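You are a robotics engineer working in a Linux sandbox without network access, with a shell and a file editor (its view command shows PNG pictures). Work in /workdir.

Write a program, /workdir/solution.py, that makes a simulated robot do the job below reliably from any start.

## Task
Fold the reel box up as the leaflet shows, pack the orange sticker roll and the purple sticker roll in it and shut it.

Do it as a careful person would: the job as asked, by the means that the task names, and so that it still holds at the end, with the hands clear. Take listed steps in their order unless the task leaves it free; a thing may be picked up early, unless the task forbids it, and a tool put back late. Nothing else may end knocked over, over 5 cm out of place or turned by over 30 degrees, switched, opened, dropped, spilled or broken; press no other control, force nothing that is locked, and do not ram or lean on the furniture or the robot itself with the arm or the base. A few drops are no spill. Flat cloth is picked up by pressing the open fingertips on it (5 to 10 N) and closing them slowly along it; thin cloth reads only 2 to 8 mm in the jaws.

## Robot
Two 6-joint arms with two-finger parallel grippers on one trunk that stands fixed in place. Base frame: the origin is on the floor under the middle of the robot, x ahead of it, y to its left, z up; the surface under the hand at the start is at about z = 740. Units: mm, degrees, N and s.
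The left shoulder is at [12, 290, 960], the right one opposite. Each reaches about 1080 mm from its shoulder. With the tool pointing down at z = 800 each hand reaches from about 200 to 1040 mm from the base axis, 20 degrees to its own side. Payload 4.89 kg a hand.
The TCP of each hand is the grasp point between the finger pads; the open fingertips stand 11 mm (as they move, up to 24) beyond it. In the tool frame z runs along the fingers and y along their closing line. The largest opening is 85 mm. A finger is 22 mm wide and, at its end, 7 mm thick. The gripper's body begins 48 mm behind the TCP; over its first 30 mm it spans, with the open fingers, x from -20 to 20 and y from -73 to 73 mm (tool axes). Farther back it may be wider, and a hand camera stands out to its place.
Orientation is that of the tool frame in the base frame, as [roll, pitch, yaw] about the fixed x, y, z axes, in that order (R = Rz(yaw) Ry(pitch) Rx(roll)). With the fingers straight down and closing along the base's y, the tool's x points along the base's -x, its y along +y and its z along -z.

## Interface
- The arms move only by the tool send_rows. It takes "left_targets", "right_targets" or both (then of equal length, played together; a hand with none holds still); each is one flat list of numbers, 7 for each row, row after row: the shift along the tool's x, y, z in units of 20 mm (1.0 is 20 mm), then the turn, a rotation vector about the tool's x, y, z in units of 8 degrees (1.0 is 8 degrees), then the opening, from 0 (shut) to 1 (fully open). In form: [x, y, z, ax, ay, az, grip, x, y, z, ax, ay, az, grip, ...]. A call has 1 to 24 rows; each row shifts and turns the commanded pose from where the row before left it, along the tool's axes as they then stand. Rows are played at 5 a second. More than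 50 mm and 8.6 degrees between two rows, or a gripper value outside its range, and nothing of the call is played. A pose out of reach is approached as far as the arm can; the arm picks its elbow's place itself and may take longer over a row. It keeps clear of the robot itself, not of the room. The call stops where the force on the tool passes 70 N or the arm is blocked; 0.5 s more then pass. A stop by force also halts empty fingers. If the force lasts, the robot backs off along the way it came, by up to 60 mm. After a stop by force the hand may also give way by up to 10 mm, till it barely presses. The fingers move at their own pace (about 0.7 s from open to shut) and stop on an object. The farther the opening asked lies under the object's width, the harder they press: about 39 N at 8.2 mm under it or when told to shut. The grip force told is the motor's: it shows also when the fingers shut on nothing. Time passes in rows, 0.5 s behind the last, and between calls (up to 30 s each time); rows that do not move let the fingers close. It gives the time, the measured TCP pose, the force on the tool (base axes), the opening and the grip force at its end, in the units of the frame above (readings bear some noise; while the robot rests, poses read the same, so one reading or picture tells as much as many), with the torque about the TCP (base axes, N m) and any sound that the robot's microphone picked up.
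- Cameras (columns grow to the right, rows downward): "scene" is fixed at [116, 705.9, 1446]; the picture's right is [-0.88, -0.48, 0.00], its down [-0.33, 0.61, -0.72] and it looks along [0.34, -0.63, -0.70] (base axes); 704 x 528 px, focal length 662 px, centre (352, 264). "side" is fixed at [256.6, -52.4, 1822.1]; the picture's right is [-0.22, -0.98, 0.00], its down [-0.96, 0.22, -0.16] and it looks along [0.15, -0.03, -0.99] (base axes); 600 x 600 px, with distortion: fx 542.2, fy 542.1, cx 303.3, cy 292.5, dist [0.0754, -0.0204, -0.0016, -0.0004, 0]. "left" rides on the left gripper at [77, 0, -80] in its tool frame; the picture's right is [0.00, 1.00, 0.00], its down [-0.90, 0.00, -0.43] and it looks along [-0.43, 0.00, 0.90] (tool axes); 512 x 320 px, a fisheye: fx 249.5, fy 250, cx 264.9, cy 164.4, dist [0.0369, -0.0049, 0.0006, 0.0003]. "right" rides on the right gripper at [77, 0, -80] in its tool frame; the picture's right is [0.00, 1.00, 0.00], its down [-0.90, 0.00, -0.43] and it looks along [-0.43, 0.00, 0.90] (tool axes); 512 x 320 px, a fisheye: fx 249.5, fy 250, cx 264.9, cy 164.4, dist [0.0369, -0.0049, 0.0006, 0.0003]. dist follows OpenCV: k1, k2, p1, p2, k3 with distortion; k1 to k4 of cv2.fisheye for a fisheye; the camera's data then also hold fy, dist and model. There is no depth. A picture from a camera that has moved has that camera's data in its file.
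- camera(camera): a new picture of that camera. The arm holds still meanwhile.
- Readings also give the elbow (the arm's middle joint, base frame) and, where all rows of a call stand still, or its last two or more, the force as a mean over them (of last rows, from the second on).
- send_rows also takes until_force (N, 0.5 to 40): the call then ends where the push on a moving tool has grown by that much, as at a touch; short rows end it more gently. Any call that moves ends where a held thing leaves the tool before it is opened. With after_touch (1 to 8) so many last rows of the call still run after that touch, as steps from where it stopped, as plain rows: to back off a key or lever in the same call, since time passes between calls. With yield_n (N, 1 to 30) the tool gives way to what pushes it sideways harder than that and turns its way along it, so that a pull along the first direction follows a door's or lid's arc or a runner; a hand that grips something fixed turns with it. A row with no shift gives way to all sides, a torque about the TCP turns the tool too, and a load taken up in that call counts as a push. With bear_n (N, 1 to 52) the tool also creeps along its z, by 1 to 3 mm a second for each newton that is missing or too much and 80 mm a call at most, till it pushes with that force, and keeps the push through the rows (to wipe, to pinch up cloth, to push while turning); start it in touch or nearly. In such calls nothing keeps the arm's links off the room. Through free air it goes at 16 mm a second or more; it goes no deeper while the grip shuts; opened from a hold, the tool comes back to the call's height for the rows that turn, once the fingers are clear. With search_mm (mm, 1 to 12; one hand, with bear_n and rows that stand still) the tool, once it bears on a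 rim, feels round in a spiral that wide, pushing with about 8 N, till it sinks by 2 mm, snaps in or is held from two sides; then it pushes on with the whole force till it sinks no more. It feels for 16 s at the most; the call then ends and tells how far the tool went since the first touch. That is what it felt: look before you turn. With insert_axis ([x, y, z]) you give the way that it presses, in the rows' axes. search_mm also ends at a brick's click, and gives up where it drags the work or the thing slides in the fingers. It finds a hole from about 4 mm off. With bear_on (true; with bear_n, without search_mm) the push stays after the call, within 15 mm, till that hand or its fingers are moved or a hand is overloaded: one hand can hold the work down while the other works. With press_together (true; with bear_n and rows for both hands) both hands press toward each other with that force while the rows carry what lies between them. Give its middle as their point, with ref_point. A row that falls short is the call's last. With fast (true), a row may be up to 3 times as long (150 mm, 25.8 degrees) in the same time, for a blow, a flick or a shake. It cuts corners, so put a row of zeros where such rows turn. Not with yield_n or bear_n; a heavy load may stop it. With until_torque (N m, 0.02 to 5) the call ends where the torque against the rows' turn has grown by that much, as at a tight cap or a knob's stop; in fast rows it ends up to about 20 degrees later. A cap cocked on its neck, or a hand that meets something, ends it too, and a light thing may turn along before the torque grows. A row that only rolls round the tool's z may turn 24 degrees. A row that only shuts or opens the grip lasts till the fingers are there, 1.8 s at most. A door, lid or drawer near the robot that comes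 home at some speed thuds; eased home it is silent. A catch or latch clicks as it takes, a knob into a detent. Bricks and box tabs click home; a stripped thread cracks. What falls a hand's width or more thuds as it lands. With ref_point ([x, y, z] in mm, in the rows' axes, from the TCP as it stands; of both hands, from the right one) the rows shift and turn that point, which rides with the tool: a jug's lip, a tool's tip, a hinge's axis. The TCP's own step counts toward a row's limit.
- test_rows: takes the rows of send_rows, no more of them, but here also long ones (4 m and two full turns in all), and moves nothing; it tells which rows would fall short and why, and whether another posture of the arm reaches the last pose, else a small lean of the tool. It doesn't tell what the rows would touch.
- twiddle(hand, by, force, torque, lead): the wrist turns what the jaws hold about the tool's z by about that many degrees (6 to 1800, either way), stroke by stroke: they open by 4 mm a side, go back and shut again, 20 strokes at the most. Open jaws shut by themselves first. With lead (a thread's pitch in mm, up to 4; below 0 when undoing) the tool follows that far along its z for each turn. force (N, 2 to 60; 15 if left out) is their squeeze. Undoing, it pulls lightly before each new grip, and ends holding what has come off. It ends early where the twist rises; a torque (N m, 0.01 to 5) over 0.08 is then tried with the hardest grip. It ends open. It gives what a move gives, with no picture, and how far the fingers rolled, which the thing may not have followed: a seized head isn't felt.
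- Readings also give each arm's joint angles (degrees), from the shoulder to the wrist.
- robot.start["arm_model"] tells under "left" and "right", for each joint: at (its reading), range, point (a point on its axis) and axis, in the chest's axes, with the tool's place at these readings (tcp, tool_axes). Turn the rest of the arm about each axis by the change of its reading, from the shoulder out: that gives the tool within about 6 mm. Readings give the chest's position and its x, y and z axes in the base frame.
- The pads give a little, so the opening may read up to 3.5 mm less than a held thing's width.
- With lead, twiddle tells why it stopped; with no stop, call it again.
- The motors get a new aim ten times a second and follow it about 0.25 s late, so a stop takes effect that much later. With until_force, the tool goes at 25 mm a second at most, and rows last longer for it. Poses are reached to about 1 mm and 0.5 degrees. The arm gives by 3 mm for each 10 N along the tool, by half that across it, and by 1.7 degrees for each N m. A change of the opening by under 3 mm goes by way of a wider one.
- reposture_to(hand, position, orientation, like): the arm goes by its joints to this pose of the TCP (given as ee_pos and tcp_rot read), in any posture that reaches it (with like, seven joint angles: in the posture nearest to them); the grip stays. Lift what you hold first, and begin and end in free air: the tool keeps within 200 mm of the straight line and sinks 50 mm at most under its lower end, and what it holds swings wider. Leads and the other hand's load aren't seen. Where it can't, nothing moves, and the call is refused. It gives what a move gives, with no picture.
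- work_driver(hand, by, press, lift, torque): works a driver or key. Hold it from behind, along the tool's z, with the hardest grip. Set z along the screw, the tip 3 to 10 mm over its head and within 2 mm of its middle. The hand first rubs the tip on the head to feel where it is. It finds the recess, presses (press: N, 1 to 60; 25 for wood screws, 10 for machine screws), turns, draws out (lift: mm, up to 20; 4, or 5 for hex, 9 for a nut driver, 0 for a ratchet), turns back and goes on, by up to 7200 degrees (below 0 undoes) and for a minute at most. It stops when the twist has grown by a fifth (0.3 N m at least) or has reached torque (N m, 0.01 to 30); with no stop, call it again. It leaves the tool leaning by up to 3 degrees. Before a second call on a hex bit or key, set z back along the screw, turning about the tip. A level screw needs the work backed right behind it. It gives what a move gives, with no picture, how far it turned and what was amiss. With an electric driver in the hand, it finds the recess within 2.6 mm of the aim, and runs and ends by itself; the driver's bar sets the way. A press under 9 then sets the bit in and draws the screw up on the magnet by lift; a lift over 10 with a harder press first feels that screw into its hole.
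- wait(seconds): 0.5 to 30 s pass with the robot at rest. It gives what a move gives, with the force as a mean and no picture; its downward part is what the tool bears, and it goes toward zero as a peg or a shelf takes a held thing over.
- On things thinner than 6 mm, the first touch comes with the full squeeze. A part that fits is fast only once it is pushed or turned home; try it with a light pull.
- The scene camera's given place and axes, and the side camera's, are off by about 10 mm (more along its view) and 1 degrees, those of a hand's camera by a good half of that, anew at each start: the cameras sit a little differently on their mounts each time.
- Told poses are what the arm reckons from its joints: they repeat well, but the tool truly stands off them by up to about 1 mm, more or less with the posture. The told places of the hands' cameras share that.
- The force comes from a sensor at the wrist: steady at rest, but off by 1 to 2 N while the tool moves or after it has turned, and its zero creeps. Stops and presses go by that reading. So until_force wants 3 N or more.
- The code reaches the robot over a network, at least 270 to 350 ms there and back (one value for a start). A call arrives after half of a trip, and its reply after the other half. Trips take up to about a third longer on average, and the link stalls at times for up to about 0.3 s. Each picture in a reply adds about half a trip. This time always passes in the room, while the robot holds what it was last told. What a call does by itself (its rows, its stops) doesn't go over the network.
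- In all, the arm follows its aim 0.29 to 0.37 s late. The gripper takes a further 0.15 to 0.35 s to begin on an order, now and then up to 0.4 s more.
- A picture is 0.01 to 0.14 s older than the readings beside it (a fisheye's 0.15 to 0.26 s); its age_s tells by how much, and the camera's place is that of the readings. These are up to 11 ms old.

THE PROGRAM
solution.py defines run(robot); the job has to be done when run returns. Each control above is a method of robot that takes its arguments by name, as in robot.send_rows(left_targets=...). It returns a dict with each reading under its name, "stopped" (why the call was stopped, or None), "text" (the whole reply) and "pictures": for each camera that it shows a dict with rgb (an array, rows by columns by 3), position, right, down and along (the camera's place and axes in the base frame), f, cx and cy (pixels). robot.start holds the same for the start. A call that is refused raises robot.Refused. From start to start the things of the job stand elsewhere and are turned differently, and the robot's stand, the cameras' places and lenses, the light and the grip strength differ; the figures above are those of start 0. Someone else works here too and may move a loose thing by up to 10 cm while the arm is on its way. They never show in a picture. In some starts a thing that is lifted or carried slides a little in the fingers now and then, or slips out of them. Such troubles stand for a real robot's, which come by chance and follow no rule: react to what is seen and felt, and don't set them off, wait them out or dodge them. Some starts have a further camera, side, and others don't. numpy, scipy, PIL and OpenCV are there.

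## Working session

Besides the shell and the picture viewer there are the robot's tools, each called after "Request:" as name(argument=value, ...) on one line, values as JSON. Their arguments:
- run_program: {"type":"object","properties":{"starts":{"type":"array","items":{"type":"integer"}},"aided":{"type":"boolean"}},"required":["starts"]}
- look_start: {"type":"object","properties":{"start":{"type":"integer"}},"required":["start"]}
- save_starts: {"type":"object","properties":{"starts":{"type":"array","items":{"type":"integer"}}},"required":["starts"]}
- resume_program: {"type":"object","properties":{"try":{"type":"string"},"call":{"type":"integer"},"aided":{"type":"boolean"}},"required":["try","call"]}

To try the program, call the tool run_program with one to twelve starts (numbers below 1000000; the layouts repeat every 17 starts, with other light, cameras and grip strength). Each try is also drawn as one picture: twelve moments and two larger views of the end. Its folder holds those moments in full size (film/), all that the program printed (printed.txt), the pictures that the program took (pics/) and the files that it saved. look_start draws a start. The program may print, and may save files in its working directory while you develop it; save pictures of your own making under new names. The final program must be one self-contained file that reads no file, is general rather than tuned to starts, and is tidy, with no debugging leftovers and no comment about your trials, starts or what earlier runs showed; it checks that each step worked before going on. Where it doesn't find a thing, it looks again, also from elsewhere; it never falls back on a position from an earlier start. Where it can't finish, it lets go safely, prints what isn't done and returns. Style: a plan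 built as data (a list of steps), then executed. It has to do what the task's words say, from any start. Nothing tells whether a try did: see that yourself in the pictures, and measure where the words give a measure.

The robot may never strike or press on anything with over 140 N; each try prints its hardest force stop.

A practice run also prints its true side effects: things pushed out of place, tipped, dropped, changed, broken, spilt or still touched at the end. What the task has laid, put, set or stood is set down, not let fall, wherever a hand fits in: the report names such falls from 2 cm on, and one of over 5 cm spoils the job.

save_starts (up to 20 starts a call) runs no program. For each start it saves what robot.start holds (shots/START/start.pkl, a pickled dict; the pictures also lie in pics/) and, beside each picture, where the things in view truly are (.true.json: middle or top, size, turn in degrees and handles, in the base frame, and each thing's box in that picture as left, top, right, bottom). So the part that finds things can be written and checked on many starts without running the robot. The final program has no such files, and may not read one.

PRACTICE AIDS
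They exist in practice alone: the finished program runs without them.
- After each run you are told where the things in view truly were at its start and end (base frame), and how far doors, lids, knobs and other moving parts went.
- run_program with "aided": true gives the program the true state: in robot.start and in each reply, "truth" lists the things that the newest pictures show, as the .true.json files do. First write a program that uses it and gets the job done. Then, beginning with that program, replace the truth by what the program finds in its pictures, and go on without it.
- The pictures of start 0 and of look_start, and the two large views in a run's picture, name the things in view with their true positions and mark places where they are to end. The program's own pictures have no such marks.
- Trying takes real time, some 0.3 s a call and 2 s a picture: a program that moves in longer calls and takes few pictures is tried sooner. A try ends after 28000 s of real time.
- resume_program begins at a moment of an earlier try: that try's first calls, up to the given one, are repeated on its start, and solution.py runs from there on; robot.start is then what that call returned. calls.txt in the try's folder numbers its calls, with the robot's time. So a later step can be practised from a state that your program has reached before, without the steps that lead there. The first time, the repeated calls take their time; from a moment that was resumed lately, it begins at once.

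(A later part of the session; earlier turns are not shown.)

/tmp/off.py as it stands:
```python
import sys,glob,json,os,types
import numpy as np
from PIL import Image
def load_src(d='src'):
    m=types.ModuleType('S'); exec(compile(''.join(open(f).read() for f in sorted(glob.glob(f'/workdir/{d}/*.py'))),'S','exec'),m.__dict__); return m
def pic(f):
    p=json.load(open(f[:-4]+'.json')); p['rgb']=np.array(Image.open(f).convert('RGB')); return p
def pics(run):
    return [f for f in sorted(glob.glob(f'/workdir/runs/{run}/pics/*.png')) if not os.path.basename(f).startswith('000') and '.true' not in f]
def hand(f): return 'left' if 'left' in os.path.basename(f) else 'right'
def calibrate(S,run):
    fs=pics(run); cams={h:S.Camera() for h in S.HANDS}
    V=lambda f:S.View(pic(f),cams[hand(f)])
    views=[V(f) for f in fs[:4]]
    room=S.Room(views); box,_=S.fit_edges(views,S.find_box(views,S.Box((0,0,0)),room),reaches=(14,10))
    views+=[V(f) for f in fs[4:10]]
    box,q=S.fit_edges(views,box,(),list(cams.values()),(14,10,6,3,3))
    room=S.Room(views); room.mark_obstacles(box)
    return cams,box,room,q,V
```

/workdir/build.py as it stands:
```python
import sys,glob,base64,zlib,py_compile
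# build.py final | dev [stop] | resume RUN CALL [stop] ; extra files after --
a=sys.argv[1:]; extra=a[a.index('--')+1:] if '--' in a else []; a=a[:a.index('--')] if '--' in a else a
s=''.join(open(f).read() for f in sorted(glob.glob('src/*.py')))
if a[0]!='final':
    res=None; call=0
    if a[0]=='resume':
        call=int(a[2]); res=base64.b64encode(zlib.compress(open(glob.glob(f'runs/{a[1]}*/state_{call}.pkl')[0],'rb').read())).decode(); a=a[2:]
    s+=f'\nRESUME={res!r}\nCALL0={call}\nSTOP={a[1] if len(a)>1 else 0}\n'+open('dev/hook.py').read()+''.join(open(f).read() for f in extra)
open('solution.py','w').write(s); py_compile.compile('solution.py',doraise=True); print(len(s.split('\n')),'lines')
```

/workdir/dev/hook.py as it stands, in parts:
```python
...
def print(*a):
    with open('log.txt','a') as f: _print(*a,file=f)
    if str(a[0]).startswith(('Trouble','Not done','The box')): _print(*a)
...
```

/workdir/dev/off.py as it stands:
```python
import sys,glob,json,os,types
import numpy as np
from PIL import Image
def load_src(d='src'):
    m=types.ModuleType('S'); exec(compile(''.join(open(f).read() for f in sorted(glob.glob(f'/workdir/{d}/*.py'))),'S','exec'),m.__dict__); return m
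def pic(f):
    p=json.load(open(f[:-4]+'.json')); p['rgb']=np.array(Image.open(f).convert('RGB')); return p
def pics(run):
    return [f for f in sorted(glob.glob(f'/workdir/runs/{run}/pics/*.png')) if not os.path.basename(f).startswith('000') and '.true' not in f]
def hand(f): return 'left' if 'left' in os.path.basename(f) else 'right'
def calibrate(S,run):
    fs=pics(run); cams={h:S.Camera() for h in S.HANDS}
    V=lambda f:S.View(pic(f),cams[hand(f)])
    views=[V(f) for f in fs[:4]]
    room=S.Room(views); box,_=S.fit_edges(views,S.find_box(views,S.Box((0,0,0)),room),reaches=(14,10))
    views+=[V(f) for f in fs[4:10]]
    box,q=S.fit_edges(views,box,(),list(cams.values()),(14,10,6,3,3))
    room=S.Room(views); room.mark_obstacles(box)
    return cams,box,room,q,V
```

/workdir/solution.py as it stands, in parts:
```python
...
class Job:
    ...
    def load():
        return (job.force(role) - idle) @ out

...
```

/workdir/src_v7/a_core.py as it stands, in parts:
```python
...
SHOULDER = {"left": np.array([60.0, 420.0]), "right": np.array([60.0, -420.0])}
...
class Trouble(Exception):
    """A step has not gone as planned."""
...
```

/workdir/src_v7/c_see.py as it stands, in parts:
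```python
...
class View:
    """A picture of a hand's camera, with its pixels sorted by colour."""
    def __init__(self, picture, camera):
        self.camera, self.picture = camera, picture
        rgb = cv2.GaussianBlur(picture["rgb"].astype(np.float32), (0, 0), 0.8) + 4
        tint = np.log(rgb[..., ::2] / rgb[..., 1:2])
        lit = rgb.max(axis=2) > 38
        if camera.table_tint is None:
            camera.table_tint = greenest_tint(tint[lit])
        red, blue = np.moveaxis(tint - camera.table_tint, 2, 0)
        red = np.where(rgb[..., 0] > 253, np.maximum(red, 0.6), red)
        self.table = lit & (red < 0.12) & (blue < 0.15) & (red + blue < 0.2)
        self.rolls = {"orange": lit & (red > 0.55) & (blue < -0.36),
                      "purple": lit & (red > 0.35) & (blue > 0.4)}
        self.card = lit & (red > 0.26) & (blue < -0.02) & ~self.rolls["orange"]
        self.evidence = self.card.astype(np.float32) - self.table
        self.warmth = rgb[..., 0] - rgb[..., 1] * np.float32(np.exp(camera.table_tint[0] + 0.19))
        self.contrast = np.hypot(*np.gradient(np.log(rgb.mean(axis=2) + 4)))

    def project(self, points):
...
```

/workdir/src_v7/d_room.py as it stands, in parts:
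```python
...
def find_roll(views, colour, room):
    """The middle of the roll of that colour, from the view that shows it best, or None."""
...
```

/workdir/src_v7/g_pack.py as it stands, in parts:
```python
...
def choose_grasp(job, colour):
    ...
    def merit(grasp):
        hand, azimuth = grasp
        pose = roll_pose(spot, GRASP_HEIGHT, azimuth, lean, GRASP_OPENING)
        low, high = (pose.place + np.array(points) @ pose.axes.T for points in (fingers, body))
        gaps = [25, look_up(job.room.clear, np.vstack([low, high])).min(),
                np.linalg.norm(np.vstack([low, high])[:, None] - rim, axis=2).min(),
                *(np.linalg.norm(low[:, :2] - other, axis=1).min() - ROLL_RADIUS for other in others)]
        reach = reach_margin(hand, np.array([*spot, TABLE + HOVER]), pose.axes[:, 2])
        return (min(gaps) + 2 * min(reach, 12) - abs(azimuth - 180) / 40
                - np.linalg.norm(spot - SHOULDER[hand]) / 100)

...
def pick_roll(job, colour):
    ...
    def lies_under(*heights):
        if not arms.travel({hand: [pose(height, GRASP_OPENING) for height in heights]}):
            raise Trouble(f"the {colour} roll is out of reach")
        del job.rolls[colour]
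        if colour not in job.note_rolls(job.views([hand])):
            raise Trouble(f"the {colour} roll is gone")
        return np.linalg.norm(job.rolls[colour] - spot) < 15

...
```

```bash
cd /workdir && python3 - <<'E'
def edit(f,*p):
    s=open(f).read()
    for a,b in zip(p[::2],p[1::2]):
        assert s.count(a)==1,a
        s=s.replace(a,b)
    open(f,'w').write(s)
edit('src/c_see.py','''        self.rolls = {"orange": lit & (red > 0.55) & (blue < -0.36),
''','''        warmest_card = np.interp(rgb[..., 0], (90, 160), (0.97, 0.76))
        self.rolls = {"orange": lit & (red - blue > warmest_card) & (blue < -0.27),
''')
edit('src/g_pack.py','''                - np.linalg.norm(spot - SHOULDER[hand]) / 100)''','''                - np.linalg.norm(spot - SHOULDER[hand]) / 100 - 10 * job.tried[colour, hand])''',
'''            raise Trouble(f"the {colour} roll is gone")''','''            job.tried[colour, hand] += 1
            raise Trouble(f"the {colour} roll is not seen under the hand")''')
E
cat > /tmp/t3.py <<'E'
import sys,pickle; sys.path.insert(0,'/workdir/dev')
from off import *
import cv2
N=load_src(); O=load_src('src_v7')
runs=sorted(os.path.basename(d) for p in sys.argv[1:] for d in glob.glob(f'/workdir/runs/{p}*'))
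tot=0
for run in runs:
    cams,box,room,q,V=calibrate(N,run); gained=[];lost=[];moved=[];cardloss=0; last=None; odd=[]
    for f in pics(run):
        p=pic(f); a=O.View(p,cams[hand(f)]); b=N.View(p,cams[hand(f)]); n=os.path.basename(f)[:5]
        ra,rb=O.find_roll([a],'orange',room),N.find_roll([b],'orange',room); tot+=1
        if ra is None and rb is not None: gained.append((n,rb.round().tolist()))
        elif rb is None and ra is not None: lost.append((n,ra.round().tolist()))
        elif ra is not None and np.linalg.norm(ra-rb)>2.5: moved.append((n,ra.round().tolist(),rb.round().tolist()))
        cardloss=max(cardloss,(a.card&~b.card).sum()/max(a.card.sum(),3000))
    print(run,f'cardloss {cardloss:.2f}','gained',len(gained),sorted({tuple(np.int32(np.round(np.array(g[1])/10)*10).tolist()) for g in gained}),'lost',lost,'moved',moved[:3],len(moved),flush=True)
E
time (timeout 560 python3 /tmp/t3.py 091 > /tmp/o1.txt & timeout 560 python3 /tmp/t3.py 086 > /tmp/o2.txt; wait); cat /tmp/o1.txt /tmp/o2.txt | cut -c1-330
```

```text
091_start510 cardloss 0.03 gained 1 [(440, -150)] lost [] moved [] 0
091_start511 cardloss 0.07 gained 4 [(650, -20), (650, -10), (650, 0)] lost [] moved [('340_l', [652.0, -9.0], [652.0, -5.0])] 1
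091_start512 cardloss 0.04 gained 1 [(790, -70)] lost [] moved [('280_l', [795.0, -79.0], [794.0, -77.0]), ('300_l', [795.0, -79.0], [793.0, -77.0])] 2
091_start513 cardloss 0.03 gained 5 [(450, 10), (450, 20)] lost [] moved [('341_l', [448.0, 9.0], [447.0, 5.0])] 1
091_start514 cardloss 0.07 gained 23 [(500, -60), (500, -50)] lost [] moved [('063_l', [500.0, -57.0], [502.0, -45.0]), ('111_l', [502.0, -54.0], [505.0, -42.0]), ('416_r', [676.0, 127.0], [674.0, 135.0])] 3
091_start515 cardloss 0.07 gained 1 [(460, 10)] lost [] moved [('319_l', [451.0, 4.0], [456.0, 13.0]), ('338_l', [455.0, 11.0], [452.0, 10.0])] 2
091_start516 cardloss 0.10 gained 9 [(530, 20), (780, 30)] lost [('364_r', [646.0, 137.0])] moved [('014_l', [534.0, 25.0], [535.0, 28.0]), ('089_l', [534.0, 25.0], [535.0, 28.0]), ('105_l', [534.0, 25.0], [535.0, 28.0])] 5
091_start519 cardloss 0.03 gained 0 [] lost [('129_r', [404.0, -66.0])] moved [('020_l', [408.0, -83.0], [408.0, -80.0]), ('281_l', [409.0, -72.0], [408.0, -69.0]), ('301_l', [409.0, -78.0], [409.0, -74.0])] 4
091_start521 cardloss 0.02 gained 1 [(420, -130)] lost [] moved [] 0
091_start522 cardloss 0.05 gained 1 [(470, 150)] lost [] moved [] 0
091_start523 cardloss 0.02 gained 0 [] lost [('255_l', [358.0, -191.0])] moved [('019_l', [356.0, -205.0], [356.0, -202.0]), ('298_l', [355.0, -202.0], [357.0, -196.0])] 2
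091_start526 cardloss 0.03 gained 2 [(300, -150), (310, -150)] lost [] moved [('123_l', [307.0, -158.0], [306.0, -155.0]), ('156_l', [305.0, -164.0], [304.0, -161.0]), ('220_l', [304.0, -164.0], [305.0, -161.0])] 7
086_start401 cardloss 0.02 gained 2 [(410, -110), (420, -110)] lost [] moved [('091_l', [419.0, -120.0], [418.0, -117.0]), ('122_l', [419.0, -121.0], [417.0, -118.0]), ('296_l', [419.0, -117.0], [419.0, -120.0])] 4
086_start404 cardloss 0.05 gained 0 [] lost [] moved [('298_l', [356.0, -199.0], [358.0, -196.0])] 1
086_start405 cardloss 0.03 gained 0 [] lost [] moved [('079_l', [251.0, -192.0], [250.0, -195.0]), ('109_l', [252.0, -192.0], [250.0, -194.0]), ('125_l', [252.0, -191.0], [250.0, -193.0])] 8
086_start406 cardloss 0.02 gained 2 [(380, -90), (400, -80)] lost [('263_l', [381.0, -94.0])] moved [('283_l', [386.0, -93.0], [385.0, -89.0]), ('319_l', [384.0, -96.0], [384.0, -91.0]), ('338_l', [381.0, -96.0], [380.0, -93.0])] 3
086_start407 cardloss 0.03 gained 0 [] lost [] moved [('292_l', [306.0, -158.0], [305.0, -160.0]), ('296_l', [308.0, -163.0], [306.0, -156.0]), ('366_l', [306.0, -159.0], [306.0, -161.0])] 4
086_start408 cardloss 0.04 gained 1 [(430, -140)] lost [] moved [] 0
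086_start410 cardloss 0.02 gained 1 [(790, -70)] lost [] moved [('122_l', [795.0, -77.0], [795.0, -80.0]), ('127_l', [786.0, -74.0], [789.0, -77.0]), ('299_l', [792.0, -74.0], [793.0, -78.0])] 4
086_start412 cardloss 0.03 gained 0 [] lost [] moved [('090_l', [504.0, -47.0], [501.0, -50.0]), ('106_l', [503.0, -49.0], [501.0, -50.0]), ('110_l', [507.0, -39.0], [504.0, -42.0])] 5
086_start413 cardloss 0.09 gained 1 [(460, 20)] lost [] moved [('280_l', [460.0, 22.0], [462.0, 26.0]), ('338_l', [459.0, 17.0], [458.0, 19.0])] 2
086_start414 cardloss 0.04 gained 3 [(540, 20)] lost [] moved [] 0
086_start415 cardloss 0.04 gained 3 [(390, -200), (390, -190)] lost [] moved [('091_l', [389.0, -200.0], [389.0, -197.0]), ('122_l', [388.0, -200.0], [390.0, -198.0]), ('138_l', [388.0, -201.0], [389.0, -197.0])] 7
086_start416 cardloss 0.02 gained 4 [(360, 20)] lost [] moved [] 0
real	1m34.850s
user	3m1.546s
sys	0m6.402s
```

```bash
cd /workdir && cat > /tmp/t4.py <<'E'
import sys,pickle; sys.path.insert(0,'/workdir/dev')
from off import *
import cv2
N=load_src(); O=load_src('src_v7'); run='091_start516'
cams,box,room,q,V=calibrate(N,run); ims=[]
for f in pics(run):
    p=pic(f); a=O.View(p,cams[hand(f)]); b=N.View(p,cams[hand(f)])
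    r=[S.find_roll([v],'orange',room) for S,v in ((O,a),(N,b))]
    if any(x is not None and np.linalg.norm(x-(533,25))>25 for x in r):
        print(f[-13:],r); i=p['rgb'].copy(); j=i.copy(); i[a.rolls['orange']]=(255,0,0); j[b.rolls['orange']]=(255,0,0); ims.append(np.hstack([p['rgb'],i,j]))
Image.fromarray(np.vstack(ims[:3])).save('/tmp/m1.png')
E
python3 /tmp/t4.py
```

```text
250_right.png [array([743.79381443, 168.604811  ]), array([742.67261905, 170.31547619])]
300_right.png [array([693.81072555,   3.65615142]), array([692.37564767,   0.96891192])]
319_right.png [array([694.48009368,  -2.4028103 ]), array([693.09148936,  -1.66170213])]
338_right.png [None, array([784.98556701,  26.21649485])]
364_right.png [array([645.83847981, 136.82660333]), None]
```

View /tmp/m1.png

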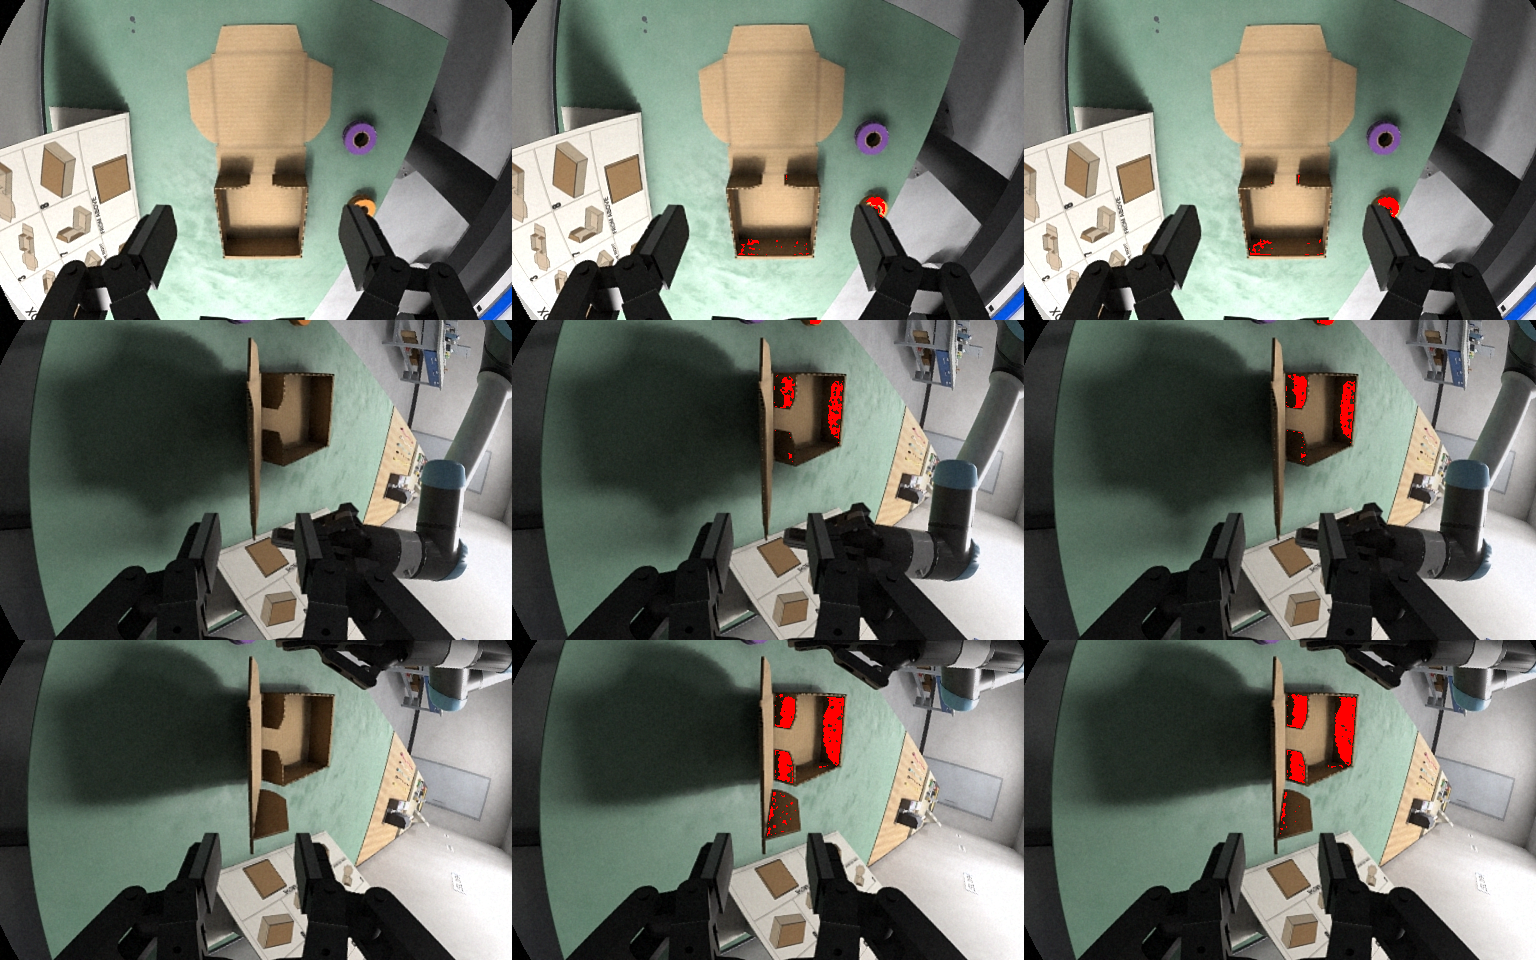

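```bash
cd /workdir && sed -i 's/np.interp(rgb\[..., 0\], (90, 160), (0.97, 0.76))/np.interp(rgb[..., 0], (60, 100, 160), (1.7, 0.95, 0.76))/' src/c_see.py && grep -n warmest src/c_see.py && cat > /tmp/t3.py <<'E'
import sys,pickle; sys.path.insert(0,'/workdir/dev')
from off import *
import cv2
N=load_src(); O=load_src('src_v7')
runs=sorted(os.path.basename(d) for p in sys.argv[1:] for d in glob.glob(f'/workdir/runs/{p}*'))
for run in runs:
    cams,box,room,q,V=calibrate(N,run); fs=pics(run); R=[]; home=N.find_roll([V(f) for f in fs[:10]],'orange',room); dark=255
    for f in fs:
        p=pic(f); a=O.View(p,cams[hand(f)]); b=N.View(p,cams[hand(f)]); n=os.path.basename(f)[:5]
        R.append((n,O.find_roll([a],'orange',room),N.find_roll([b],'orange',room),p['position'][2]-740))
        if R[-1][2] is not None:
            t=np.linspace(0,6.28,24); px=np.int32(b.project(np.array([*R[-1][2],760])+20*np.c_[np.cos(t),np.sin(t),0*t])).clip(0,(511,319))
            dark=min(dark,np.median(p['rgb'][px[:,1],px[:,0],0]))
    far=lambda r:r is not None and np.linalg.norm(r-home)>25
    early=R[:-16] if '516' not in run else R
    print(run,'darkest',dark,'n old/new',sum(r[1] is not None for r in R),sum(r[2] is not None for r in R),
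      'stray old',[r[0] for r in early if far(r[1])][:4],'new',[(r[0],r[2].round().tolist()) for r in early if far(r[2])][:3],
      'lost',[r[0] for r in R if r[1] is not None and r[2] is None],
      'late diff',max([round(float(np.linalg.norm(r[1]-r[2])),1) for r in R[-16:] if r[1] is not None and r[2] is not None],default=0),flush=True)
E
(timeout 570 python3 /tmp/t3.py 091 083 067 > /tmp/o1.txt & timeout 570 python3 /tmp/t3.py 086 079 072 > /tmp/o2.txt; wait); cat /tmp/o1.txt /tmp/o2.txt | cut -c1-250
```

```text
35:        warmest_card = np.interp(rgb[..., 0], (60, 100, 160), (1.7, 0.95, 0.76))
36:        self.rolls = {"orange": lit & (red - blue > warmest_card) & (blue < -0.27),
067_start54 darkest 148.0 n old/new 34 38 stray old [] new [] lost [] late diff 2.4
067_start69 darkest 161.5 n old/new 42 44 stray old [] new [] lost [] late diff 5.1
067_start72 darkest 121.0 n old/new 48 54 stray old [] new [] lost [] late diff 2.8
067_start74 darkest 61.5 n old/new 49 49 stray old [] new [] lost ['218_l'] late diff 2.4
067_start77 darkest 148.5 n old/new 37 54 stray old ['236_r'] new [] lost ['236_r'] late diff 9.6
067_start82 darkest 151.5 n old/new 33 34 stray old [] new [] lost [] late diff 12.1
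067_start83 darkest 118.5 n old/new 39 40 stray old [] new [] lost [] late diff 2.1
067_start84 darkest 103.5 n old/new 41 40 stray old [] new [] lost ['426_r'] late diff 3.2
083_start301 darkest 138.5 n old/new 43 42 stray old [] new [] lost ['408_r'] late diff 2.1
083_start302 darkest 159.5 n old/new 39 39 stray old [] new [] lost [] late diff 1.1
083_start303 darkest 148.5 n old/new 31 32 stray old [] new [] lost [] late diff 4.8
083_start304 darkest 115.5 n old/new 56 57 stray old [] new [] lost [] late diff 3.9
083_start305 darkest 118.0 n old/new 50 50 stray old [] new [] lost [] late diff 4.8
083_start308 darkest 134.5 n old/new 53 55 stray old [] new [] lost [] late diff 2.1
083_start310 darkest 139.0 n old/new 58 58 stray old ['229_l', '230_r', '233_r', '250_l'] new [('229_l', [538.0, -86.0]), ('230_r', [541.0, -82.0]), ('233_r', [541.0, -85.0])] lost ['403_r'] late diff 4.3
083_start312 darkest 174.0 n old/new 44 44 stray old ['092_r', '108_r', '111_l', '123_r'] new [('092_r', [552.0, -44.0]), ('108_r', [553.0, -44.0]), ('111_l', [553.0, -39.0])] lost [] late diff 2.6
083_start314 darkest 171.0 n old/new 58 58 stray old [] new [] lost [] late diff 1.5
083_start316 darkest 144.0 n old/new 45 44 stray old [] new [] lost ['004_l'] late diff 4.7
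091_start510 darkest 113.0 n old/new 63 63 stray old [] new [] lost ['320_l'] late diff 2.3
091_start511 darkest 143.0 n old/new 40 44 stray old [] new [] lost [] late diff 3.5
091_start512 darkest 148.0 n old/new 53 54 stray old [] new [] lost [] late diff 1.6
091_start513 darkest 159.0 n old/new 40 45 stray old [] new [] lost [] late diff 1.8
091_start514 darkest 187.5 n old/new 27 50 stray old [] new [] lost [] late diff 8.9
091_start515 darkest 138.0 n old/new 42 43 stray old [] new [] lost [] late diff 4.8
091_start516 darkest 159.5 n old/new 44 48 stray old ['250_r', '300_r', '319_r', '364_r'] new [] lost ['250_r', '300_r', '319_r', '364_r'] late diff 2.4
091_start519 darkest 194.5 n old/new 56 55 stray old [] new [] lost ['129_r'] late diff 1.6
091_start521 darkest 143.0 n old/new 62 63 stray old [] new [] lost [] late diff 3.0
091_start522 darkest 157.5 n old/new 46 47 stray old [] new [] lost [] late diff 1.3
091_start523 darkest 147.0 n old/new 41 40 stray old [] new [] lost ['255_l'] late diff 1.7
091_start526 darkest 100.0 n old/new 37 39 stray old [] new [] lost [] late diff 3.8
072_start85 darkest 130.0 n old/new 90 90 stray old ['497_l', '498_r'] new [('497_l', [445.0, 144.0]), ('498_r', [445.0, 149.0])] lost ['207_l'] late diff 3.6
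072_start88 darkest 138.5 n old/new 86 87 stray old [] new [] lost [] late diff 2.4
072_start92 darkest 143.0 n old/new 78 75 stray old ['464_l', '465_r', '494_l', '495_r'] new [('464_l', [472.0, 83.0]), ('465_r', [471.0, 88.0]), ('494_l', [472.0, 81.0])] lost ['270_r', '375_r', '526_r'] late diff 2.1
072_start96 darkest 141.5 n old/new 87 87 stray old [] new [] lost [] late diff 1.8
079_start204 darkest 93.5 n old/new 58 62 stray old [] new [] lost [] late diff 2.3
079_start205 darkest 146.0 n old/new 43 43 stray old [] new [] lost [] late diff 1.9
079_start206 darkest 145.5 n old/new 53 59 stray old [] new [] lost [] late diff 2.7
079_start207 darkest 125.5 n old/new 42 45 stray old [] new [] lost [] late diff 3.4
079_start208 darkest 172.0 n old/new 57 57 stray old [] new [] lost [] late diff 4.7
079_start209 darkest 203.5 n old/new 44 47 stray old [] new [] lost ['279_l'] late diff 6.7
079_start210 darkest 155.0 n old/new 50 49 stray old ['299_r'] new [] lost ['299_r'] late diff 3.4
079_start211 darkest 186.5 n old/new 35 37 stray old [] new [] lost [] late diff 2.4
079_start212 darkest 167.5 n old/new 54 55 stray old [] new [] lost ['160_l'] late diff 6.0
079_start213 darkest 186.0 n old/new 53 53 stray old [] new [] lost [] late diff 1.5
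079_start215 darkest 129.5 n old/new 60 61 stray old [] new [] lost [] late diff 3.6
079_start216 darkest 133.0 n old/new 40 42 stray old [] new [] lost [] late diff 4.3
086_start401 darkest 139.0 n old/new 44 46 stray old [] new [] lost [] late diff 3.4
086_start404 darkest 127.5 n old/new 36 36 stray old [] new [] lost [] late diff 2.4
086_start405 darkest 153.0 n old/new 31 32 stray old [] new [] lost [] late diff 4.1
086_start406 darkest 108.5 n old/new 43 44 stray old [] new [] lost ['263_l'] late diff 2.7
086_start407 darkest 163.0 n old/new 38 38 stray old [] new [] lost [] late diff 3.3
086_start408 darkest 124.0 n old/new 66 67 stray old [] new [] lost [] late diff 1.9
086_start410 darkest 101.0 n old/new 53 52 stray old [] new [] lost ['029_l'] late diff 8.2
086_start412 darkest 165.0 n old/new 57 57 stray old [] new [] lost [] late diff 2.9
086_start413 darkest 185.5 n old/new 42 43 stray old [] new [] lost [] late diff 2.8
086_start414 darkest 75.0 n old/new 46 47 stray old ['316_r'] new [] lost ['316_r'] late diff 3.0
086_start415 darkest 72.0 n old/new 34 38 stray old [] new [] lost [] late diff 1.9
086_start416 darkest 189.5 n old/new 50 54 stray old [] new [] lost [] late diff 1.0
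```

```bash
cd /workdir && cat > /tmp/t4.py <<'E'
import sys,pickle; sys.path.insert(0,'/workdir/dev')
from off import *
import cv2
N=load_src(); O=load_src('src_v7'); ims=[]
for run,n in (('067_start84','426'),('083_start301','408'),('083_start310','403'),('072_start92','526'),('067_start82',0),('067_start77',0),('086_start410',0),('091_start514',0)):
    cams,box,room,q,V=calibrate(N,run); best=None
    for f in pics(run)[-16:]:
        if n and not os.path.basename(f).startswith(n): continue
        p=pic(f); a=O.View(p,cams[hand(f)]); b=N.View(p,cams[hand(f)])
        r=[S.find_roll([v],'orange',room) for S,v in ((O,a),(N,b))]
        if r[0] is None or (not n and r[1] is None): continue
        d=0 if n else np.linalg.norm(r[0]-r[1])
        if best is None or d>best[0]: best=d,p,a,b,r,f
    d,p,a,b,r,f=best; print(run,f[-13:],[None if x is None else x.round() for x in r])
    i=p['rgb'].copy(); j=i.copy(); i[a.rolls['orange']]=(255,0,0); j[b.rolls['orange']]=(255,0,0)
    c=np.int32(b.project(np.array([*r[0],757.]))).clip(60,(452,260))
    ims.append(np.vstack([cv2.resize(x[c[1]-60:c[1]+60,c[0]-60:c[0]+60],(180,180)) for x in (p['rgb'],i,j)]))
Image.fromarray(np.hstack(ims)).save('/tmp/m1.png')
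E
python3 /tmp/t4.py
```

```text
067_start84 426_right.png [array([425.,  85.]), None]
083_start301 408_right.png [array([538., 182.]), None]
083_start310 403_right.png [array([745., 101.]), None]
072_start92 526_right.png [array([475.,  64.]), None]
067_start82 /378_left.png [array([ 252., -197.]), array([ 251., -185.])]
067_start77 402_right.png [array([491., 179.]), array([486., 187.])]
086_start410 /338_left.png [array([790., -75.]), array([794., -82.])]
091_start514 416_right.png [array([676., 127.]), array([674., 136.])]
```

View /tmp/m1.png

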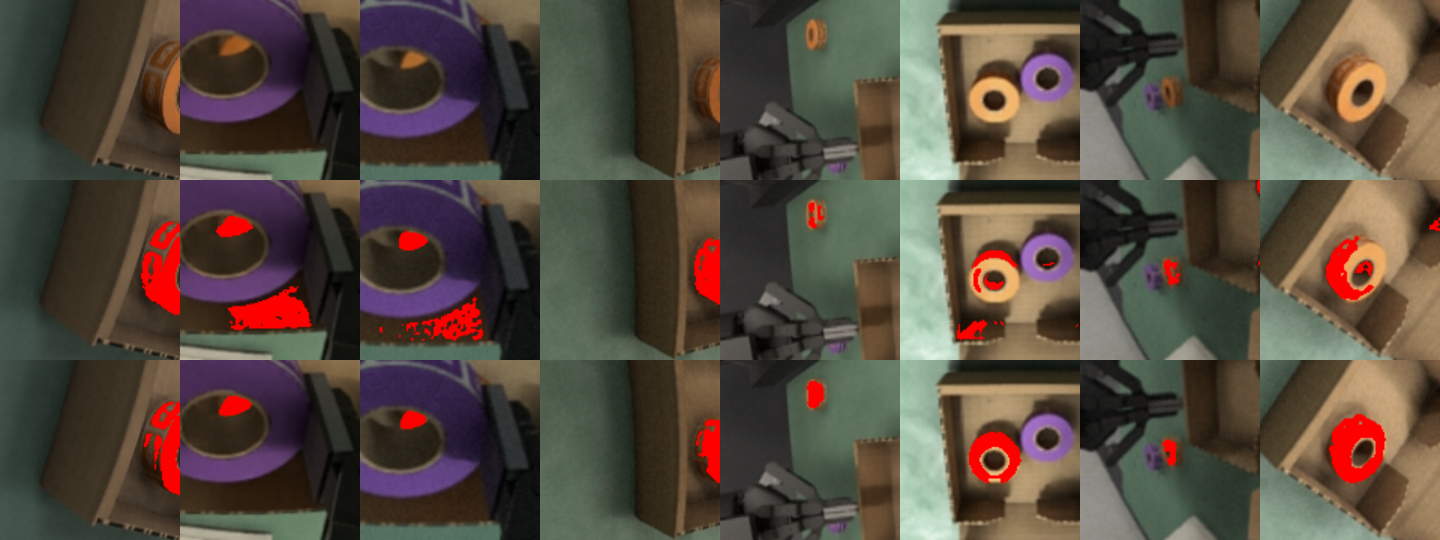

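```bash
cd /workdir && python3 build.py final && rm -rf src_v8 && cp -r src src_v8 && cp solution.py dev/final_v8.py && diff dev/final_v7.py solution.py; awk 'length>120' solution.py; timeout 200 python3 dev/mkstate.py 091_start514 >/dev/null 2>&1; python3 - <<'E'
import pickle,glob
for f in sorted(glob.glob('runs/091_start514/state_*.pkl'),key=lambda f:int(f.split('_')[-1][:-4]))[:10]:
    s=pickle.load(open(f,'rb')); print(f[-13:],s['todo'][0],s['place'].round(1),round(s['folds']['near front ear']),round(s['folds']['near side']))
E
```

```text
1468 lines
363c363,364
<         self.rolls = {"orange": lit & (red > 0.55) & (blue < -0.36),
---
>         warmest_card = np.interp(rgb[..., 0], (60, 100, 160), (1.7, 0.95, 0.76))
>         self.rolls = {"orange": lit & (red - blue > warmest_card) & (blue < -0.27),
1220c1221
<                 - np.linalg.norm(spot - SHOULDER[hand]) / 100)
---
>                 - np.linalg.norm(spot - SHOULDER[hand]) / 100 - 10 * job.tried[colour, hand])
1262c1263,1264
<             raise Trouble(f"the {colour} roll is gone")
---
>             job.tried[colour, hand] += 1
>             raise Trouble(f"the {colour} roll is not seen under the hand")
/state_21.pkl fold up the far side [729.9 168.5 -61.5] 0 0
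/state_46.pkl fold up the near side [731.2 169.4 -61.4] 0 0
/state_71.pkl fold in the far back ear [732.3 168.4 -61.4] -41 95
/state_84.pkl fold in the near back ear [731.8 170.1 -60.8] -41 95
/state_97.pkl fold in the far front ear [732.1 169.7 -61. ] -41 85
state_125.pkl fold in the near front ear [642.4 129.3 -26. ] -41 85
state_145.pkl fold in the near front ear [645.9 156.9 -29.9] 54 92
state_158.pkl set the far side upright [646.1 156.9 -29.9] 90 85
state_169.pkl set the near side upright [646.2 156.9 -29.9] 90 85
state_180.pkl lift the front wall off the table [646.7 157.  -30. ] 90 92
```

Request:
run_program(starts=[516,612,613,614,615,616,617,618,619,620,622,626])

```text
start 516: the program ran to its end; ended at 829 s after 374 calls; force stops 0; side effects: none; picture: runs/092_start516/film.png
truly, at the start (base frame, mm): reel box middle [727.0, 91.0, 741.0], turned -169.0 degrees; sticker roll middle [533.0, 25.0, 750.0], turned 76.0 degrees; reel box inside top [727.0, 90.0, 743.0], turned -169.0 degrees; sticker roll middle [595.0, -106.0, 750.0], turned 57.0 degrees; reel box right front ear middle [611.0, 177.0, 741.0], turned to -0.0 degrees (shut 90.0, open 0.0); reel box inner wall middle [698.0, 246.0, 741.0], turned to 0.0 degrees (shut 90.0, open 0.0); reel box wall top middle [703.0, 220.0, 741.0], turned to -0.0 degrees (shut 90.0, open 0.0); reel box front wall middle [708.0, 193.0, 741.0], turned to -0.0 degrees (shut 90.0, open 0.0); reel box right side middle [630.0, 73.0, 741.0], turned to -0.0 degrees (shut 90.0, open 0.0); reel box left front ear middle [804.0, 213.0, 741.0], turned to -0.0 degrees (shut 90.0, open 0.0); reel box left side middle [823.0, 110.0, 741.0], turned to -0.0 degrees (shut 90.0, open 0.0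); reel box right lid wing middle [678.0, -126.0, 741.0], turned to 0.0 degrees (shut 90.0, open 0.0); reel box right back ear middle [650.0, -28.0, 741.0], turned to 0.0 degrees (shut 90.0, open 0.0); reel box back wall middle [746.0, -10.0, 741.0], turned to -0.0 degrees (shut 90.0, open 0.0); reel box lid middle [764.0, -106.0, 741.0], turned to 0.0 degrees (shut 90.0, open 0.0); reel box lid flap middle [781.0, -198.0, 741.0], turned to 0.0 degrees (shut 90.0, open 0.0)
truly, at the end (base frame, mm): reel box middle [720.0, 76.0, 741.0], turned -161.0 degrees; sticker roll middle [750.0, 74.0, 753.0], turned 95.0 degrees; reel box inside top [721.0, 75.0, 743.0], turned -161.0 degrees; sticker roll middle [690.0, 80.0, 753.0], turned 76.0 degrees; reel box wall top middle [695.0, 148.0, 790.0], turned to 86.8 degrees (shut 90.0, open 0.0); reel box lid middle [722.0, 70.0, 789.0], turned to 93.0 degrees (shut 90.0, open 0.0); reel box lid flap middle [698.0, 140.0, 769.0], turned to 86.6 degrees (shut 90.0, open 0.0); reel box front wall middle [694.0, 151.0, 766.0], turned to 89.4 degrees (shut 90.0, open 0.0); reel box inner wall middle [697.0, 145.0, 766.0], turned to 92.4 degrees (shut 90.0, open 0.0); reel box right front ear middle [653.0, 134.0, 765.0], turned to 89.6 degrees (shut 90.0, open 0.0); reel box left front ear middle [737.0, 162.0, 765.0], turned to 89.6 degrees (shut 90.0, open 0.0); reel box right lid wing middle [658.0, 50.0, 771.0], turned to 96.0 degrees (shut 90.0, open 0.0); reel box left lid wing middle [786.0, 94.0, 771.0], turned to 95.2 degrees (shut 90.0, open 0.0); reel box back wall middle [746.0, 0.0, 766.0], turned to 87.4 degrees (shut 90.0, open 0.0); reel box right side middle [651.0, 52.0, 766.0], turned to 91.0 degrees (shut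 90.0, open 0.0); reel box left side middle [789.0, 100.0, 766.0], turned to 91.5 degrees (shut 90.0, open 0.0)
truly, parts that move: reel box right front ear turns from 90 (shut) to 0 (open) degrees: -0 at the start, -71.8 to 159.1 on the way, 89.6 at the end; reel box inner wall turns from 90 (shut) to 0 (open) degrees: 0 at the start, 0 to 108.6 on the way, 92.4 at the end; reel box wall top turns from 90 (shut) to 0 (open) degrees: -0 at the start, -0.3 to 98.5 on the way, 86.8 at the end; reel box front wall turns from 90 (shut) to 0 (open) degrees: -0 at the start, -1 to 91 on the way, 89.4 at the end; reel box right side turns from 90 (shut) to 0 (open) degrees: -0 at the start, -0 to 158.7 on the way, 91 at the end; reel box left front ear turns from 90 (shut) to 0 (open) degrees: -0 at the start, -72.5 to 158.1 on the way, 89.6 at the end; reel box left side turns from 90 (shut) to 0 (open) degrees: -0 at the start, -0 to 158.9 on the way, 91.5 at the end; reel box right lid wing turns from 90 (shut) to 0 (open) degrees: 0 at the start, -1.1 to 161.8 on the way, 96 at the end
Done: find the blank and the rolls
Done: fold up the far side
Done: fold up the near side
Done: fold in the far front ear
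Done: fold in the near front ear
Done: fold in the near back ear
Done: fold in the far back ear
Done: set the far side upright
Done: set the near side upright
Done: lift the front wall off the table
Done: fold up the front wall
Done: roll the inner wall over and click its tabs in
Done: lift the back wall off the table
Done: stand the back wall up
Done: fold in the far wing
Done: fold in the near wing
Done: fold in the flap
Done: pack the orange roll
Done: pack the purple roll
Done: see that both rolls lie well in the box
Done: shut the lid
The box is folded, packed and shut.

start 612: the program ran to its end; ended at 834 s after 383 calls; force stops 0; side effects: none; picture: runs/092_start612/film.png
truly, at the start (base frame, mm): reel box middle [329.0, 63.0, 741.0], turned -17.0 degrees; sticker roll middle [436.0, -152.0, 750.0], turned -94.0 degrees; reel box inside top [329.0, 65.0, 743.0], turned -17.0 degrees; sticker roll middle [472.0, -287.0, 750.0], turned -150.0 degrees; leaflet middle [707.0, 197.0, 873.0], turned -108.0 degrees; reel box right back ear middle [452.0, 134.0, 741.0], turned to 0.0 degrees (shut 90.0, open 0.0); reel box right lid wing middle [471.0, 234.0, 741.0], turned to 0.0 degrees (shut 90.0, open 0.0); reel box right side middle [423.0, 35.0, 741.0], turned to -0.0 degrees (shut 90.0, open 0.0); reel box back wall middle [358.0, 162.0, 741.0], turned to -0.0 degrees (shut 90.0, open 0.0); reel box lid middle [386.0, 256.0, 741.0], turned to 0.0 degrees (shut 90.0, open 0.0); reel box lid flap middle [413.0, 346.0, 741.0], turned to 0.0 degrees (shut 90.0, open 0.0); reel box right front ear middle [393.0, -65.0, 741.0], turned to -0.0 degrees (shut 90.0, open 0.0); reel box left lid wing middle [303.0, 284.0, 741.0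], turned to 0.0 degrees (shut 90.0, open 0.0); reel box left back ear middle [264.0, 190.0, 741.0], turned to 0.0 degrees (shut 90.0, open 0.0); reel box front wall middle [299.0, -36.0, 741.0], turned to -0.0 degrees (shut 90.0, open 0.0); reel box left side middle [235.0, 91.0, 741.0], turned to -0.0 degrees (shut 90.0, open 0.0)
truly, at the end (base frame, mm): reel box middle [379.0, 82.0, 741.0], turned -13.0 degrees; sticker roll middle [408.0, 90.0, 753.0], turned -108.0 degrees; reel box inside top [379.0, 84.0, 743.0], turned -13.0 degrees; sticker roll middle [350.0, 77.0, 753.0], turned -163.0 degrees; reel box wall top middle [361.0, 8.0, 790.0], turned to 89.3 degrees (shut 90.0, open 0.0); reel box lid middle [380.0, 89.0, 788.0], turned to 93.4 degrees (shut 90.0, open 0.0); reel box lid flap middle [363.0, 16.0, 768.0], turned to 86.3 degrees (shut 90.0, open 0.0); reel box front wall middle [360.0, 5.0, 766.0], turned to 89.4 degrees (shut 90.0, open 0.0); reel box inner wall middle [362.0, 12.0, 766.0], turned to 89.9 degrees (shut 90.0, open 0.0); reel box left front ear middle [318.0, 19.0, 765.0], turned to 89.6 degrees (shut 90.0, open 0.0); reel box right front ear middle [404.0, -2.0, 765.0], turned to 89.6 degrees (shut 90.0, open 0.0); reel box left lid wing middle [314.0, 102.0, 770.0], turned to 96.8 degrees (shut 90.0, open 0.0); reel box right lid wing middle [445.0, 71.0, 770.0], turned to 96.5 degrees (shut 90.0, open 0.0); reel box back wall middle [397.0, 160.0, 766.0], turned to 87.5 degrees (shut 90.0, open 0.0); reel box left side middle [307.0, 99.0, 766.0], turned to 91.2 degrees (shut 90.0, open 0.0); reel box right side middle [450.0, 65.0, 766.0], turned to 91.6 degrees (shut 90.0, open 0.0)
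truly, parts that move: reel box right back ear turns from 90 (shut) to 0 (open) degrees: 0 at the start, -75.2 to 157.1 on the way, 89.5 at the end; reel box right lid wing turns from 90 (shut) to 0 (open) degrees: 0 at the start, 0 to 162.6 on the way, 96.5 at the end; reel box right side turns from 90 (shut) to 0 (open) degrees: -0 at the start, -0 to 159.8 on the way, 91.6 at the end; reel box back wall turns from 90 (shut) to 0 (open) degrees: -0 at the start, -0.1 to 90.6 on the way, 87.5 at the end; reel box lid turns from 90 (shut) to 0 (open) degrees: 0 at the start, -2.3 to 93.4 on the way, 93.4 at the end; reel box lid flap turns from 90 (shut) to 0 (open) degrees: 0 at the start, 0 to 100.7 on the way, 86.3 at the end; reel box right front ear turns from 90 (shut) to 0 (open) degrees: -0 at the start, -75.2 to 158.8 on the way, 89.6 at the end; reel box left lid wing turns from 90 (shut) to 0 (open) degrees: 0 at the start, 0 to 163.1 on the way, 96.8 at the end
Done: find the blank and the rolls
Done: fold up the far side
Done: fold up the near side
Done: fold in the far front ear
Done: fold in the near front ear
Done: fold in the far back ear
Done: fold in the near back ear
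Done: set the far side upright
Done: set the near side upright
Done: lift the front wall off the table
Done: fold up the front wall
Done: roll the inner wall over and click its tabs in
Done: lift the back wall off the table
Done: stand the back wall up
Done: fold in the near wing
Done: fold in the far wing
Done: fold in the flap
Done: pack the orange roll
Done: pack the purple roll
Done: see that both rolls lie well in the box
Done: shut the lid
The box is folded, packed and shut.

start 613: the program ran to its end; ended at 802 s after 372 calls; force stops 0; side effects: none; picture: runs/092_start613/film.png
truly, at the start (base frame, mm): reel box middle [403.0, 109.0, 741.0], turned 8.0 degrees; sticker roll middle [658.0, -12.0, 750.0], turned -95.0 degrees; reel box inside top [402.0, 111.0, 743.0], turned 8.0 degrees; sticker roll middle [421.0, -157.0, 750.0], turned -146.0 degrees; leaflet middle [753.0, 296.0, 873.0], turned -93.0 degrees; reel box right lid wing middle [461.0, 324.0, 741.0], turned to 0.0 degrees (shut 90.0, open 0.0); reel box right back ear middle [485.0, 224.0, 741.0], turned to 0.0 degrees (shut 90.0, open 0.0); reel box lid middle [374.0, 308.0, 741.0], turned to 0.0 degrees (shut 90.0, open 0.0); reel box lid flap middle [361.0, 401.0, 741.0], turned to 0.0 degrees (shut 90.0, open 0.0); reel box inner wall middle [425.0, -47.0, 741.0], turned to 0.0 degrees (shut 90.0, open 0.0); reel box back wall middle [388.0, 211.0, 741.0], turned to -0.0 degrees (shut 90.0, open 0.0); reel box right side middle [500.0, 123.0, 741.0], turned to -0.0 degrees (shut 90.0, open 0.0); reel box right front ear middle [515.0, 19.0, 741.0], turned to -0.0 degrees (shut 90.0, open 0.0); reel box wall top middle [421.0, -20.0, 741.0], turned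 to -0.0 degrees (shut 90.0, open 0.0); reel box front wall middle [417.0, 7.0, 741.0], turned to -0.0 degrees (shut 90.0, open 0.0); reel box left lid wing middle [287.0, 299.0, 741.0], turned to 0.0 degrees (shut 90.0, open 0.0)
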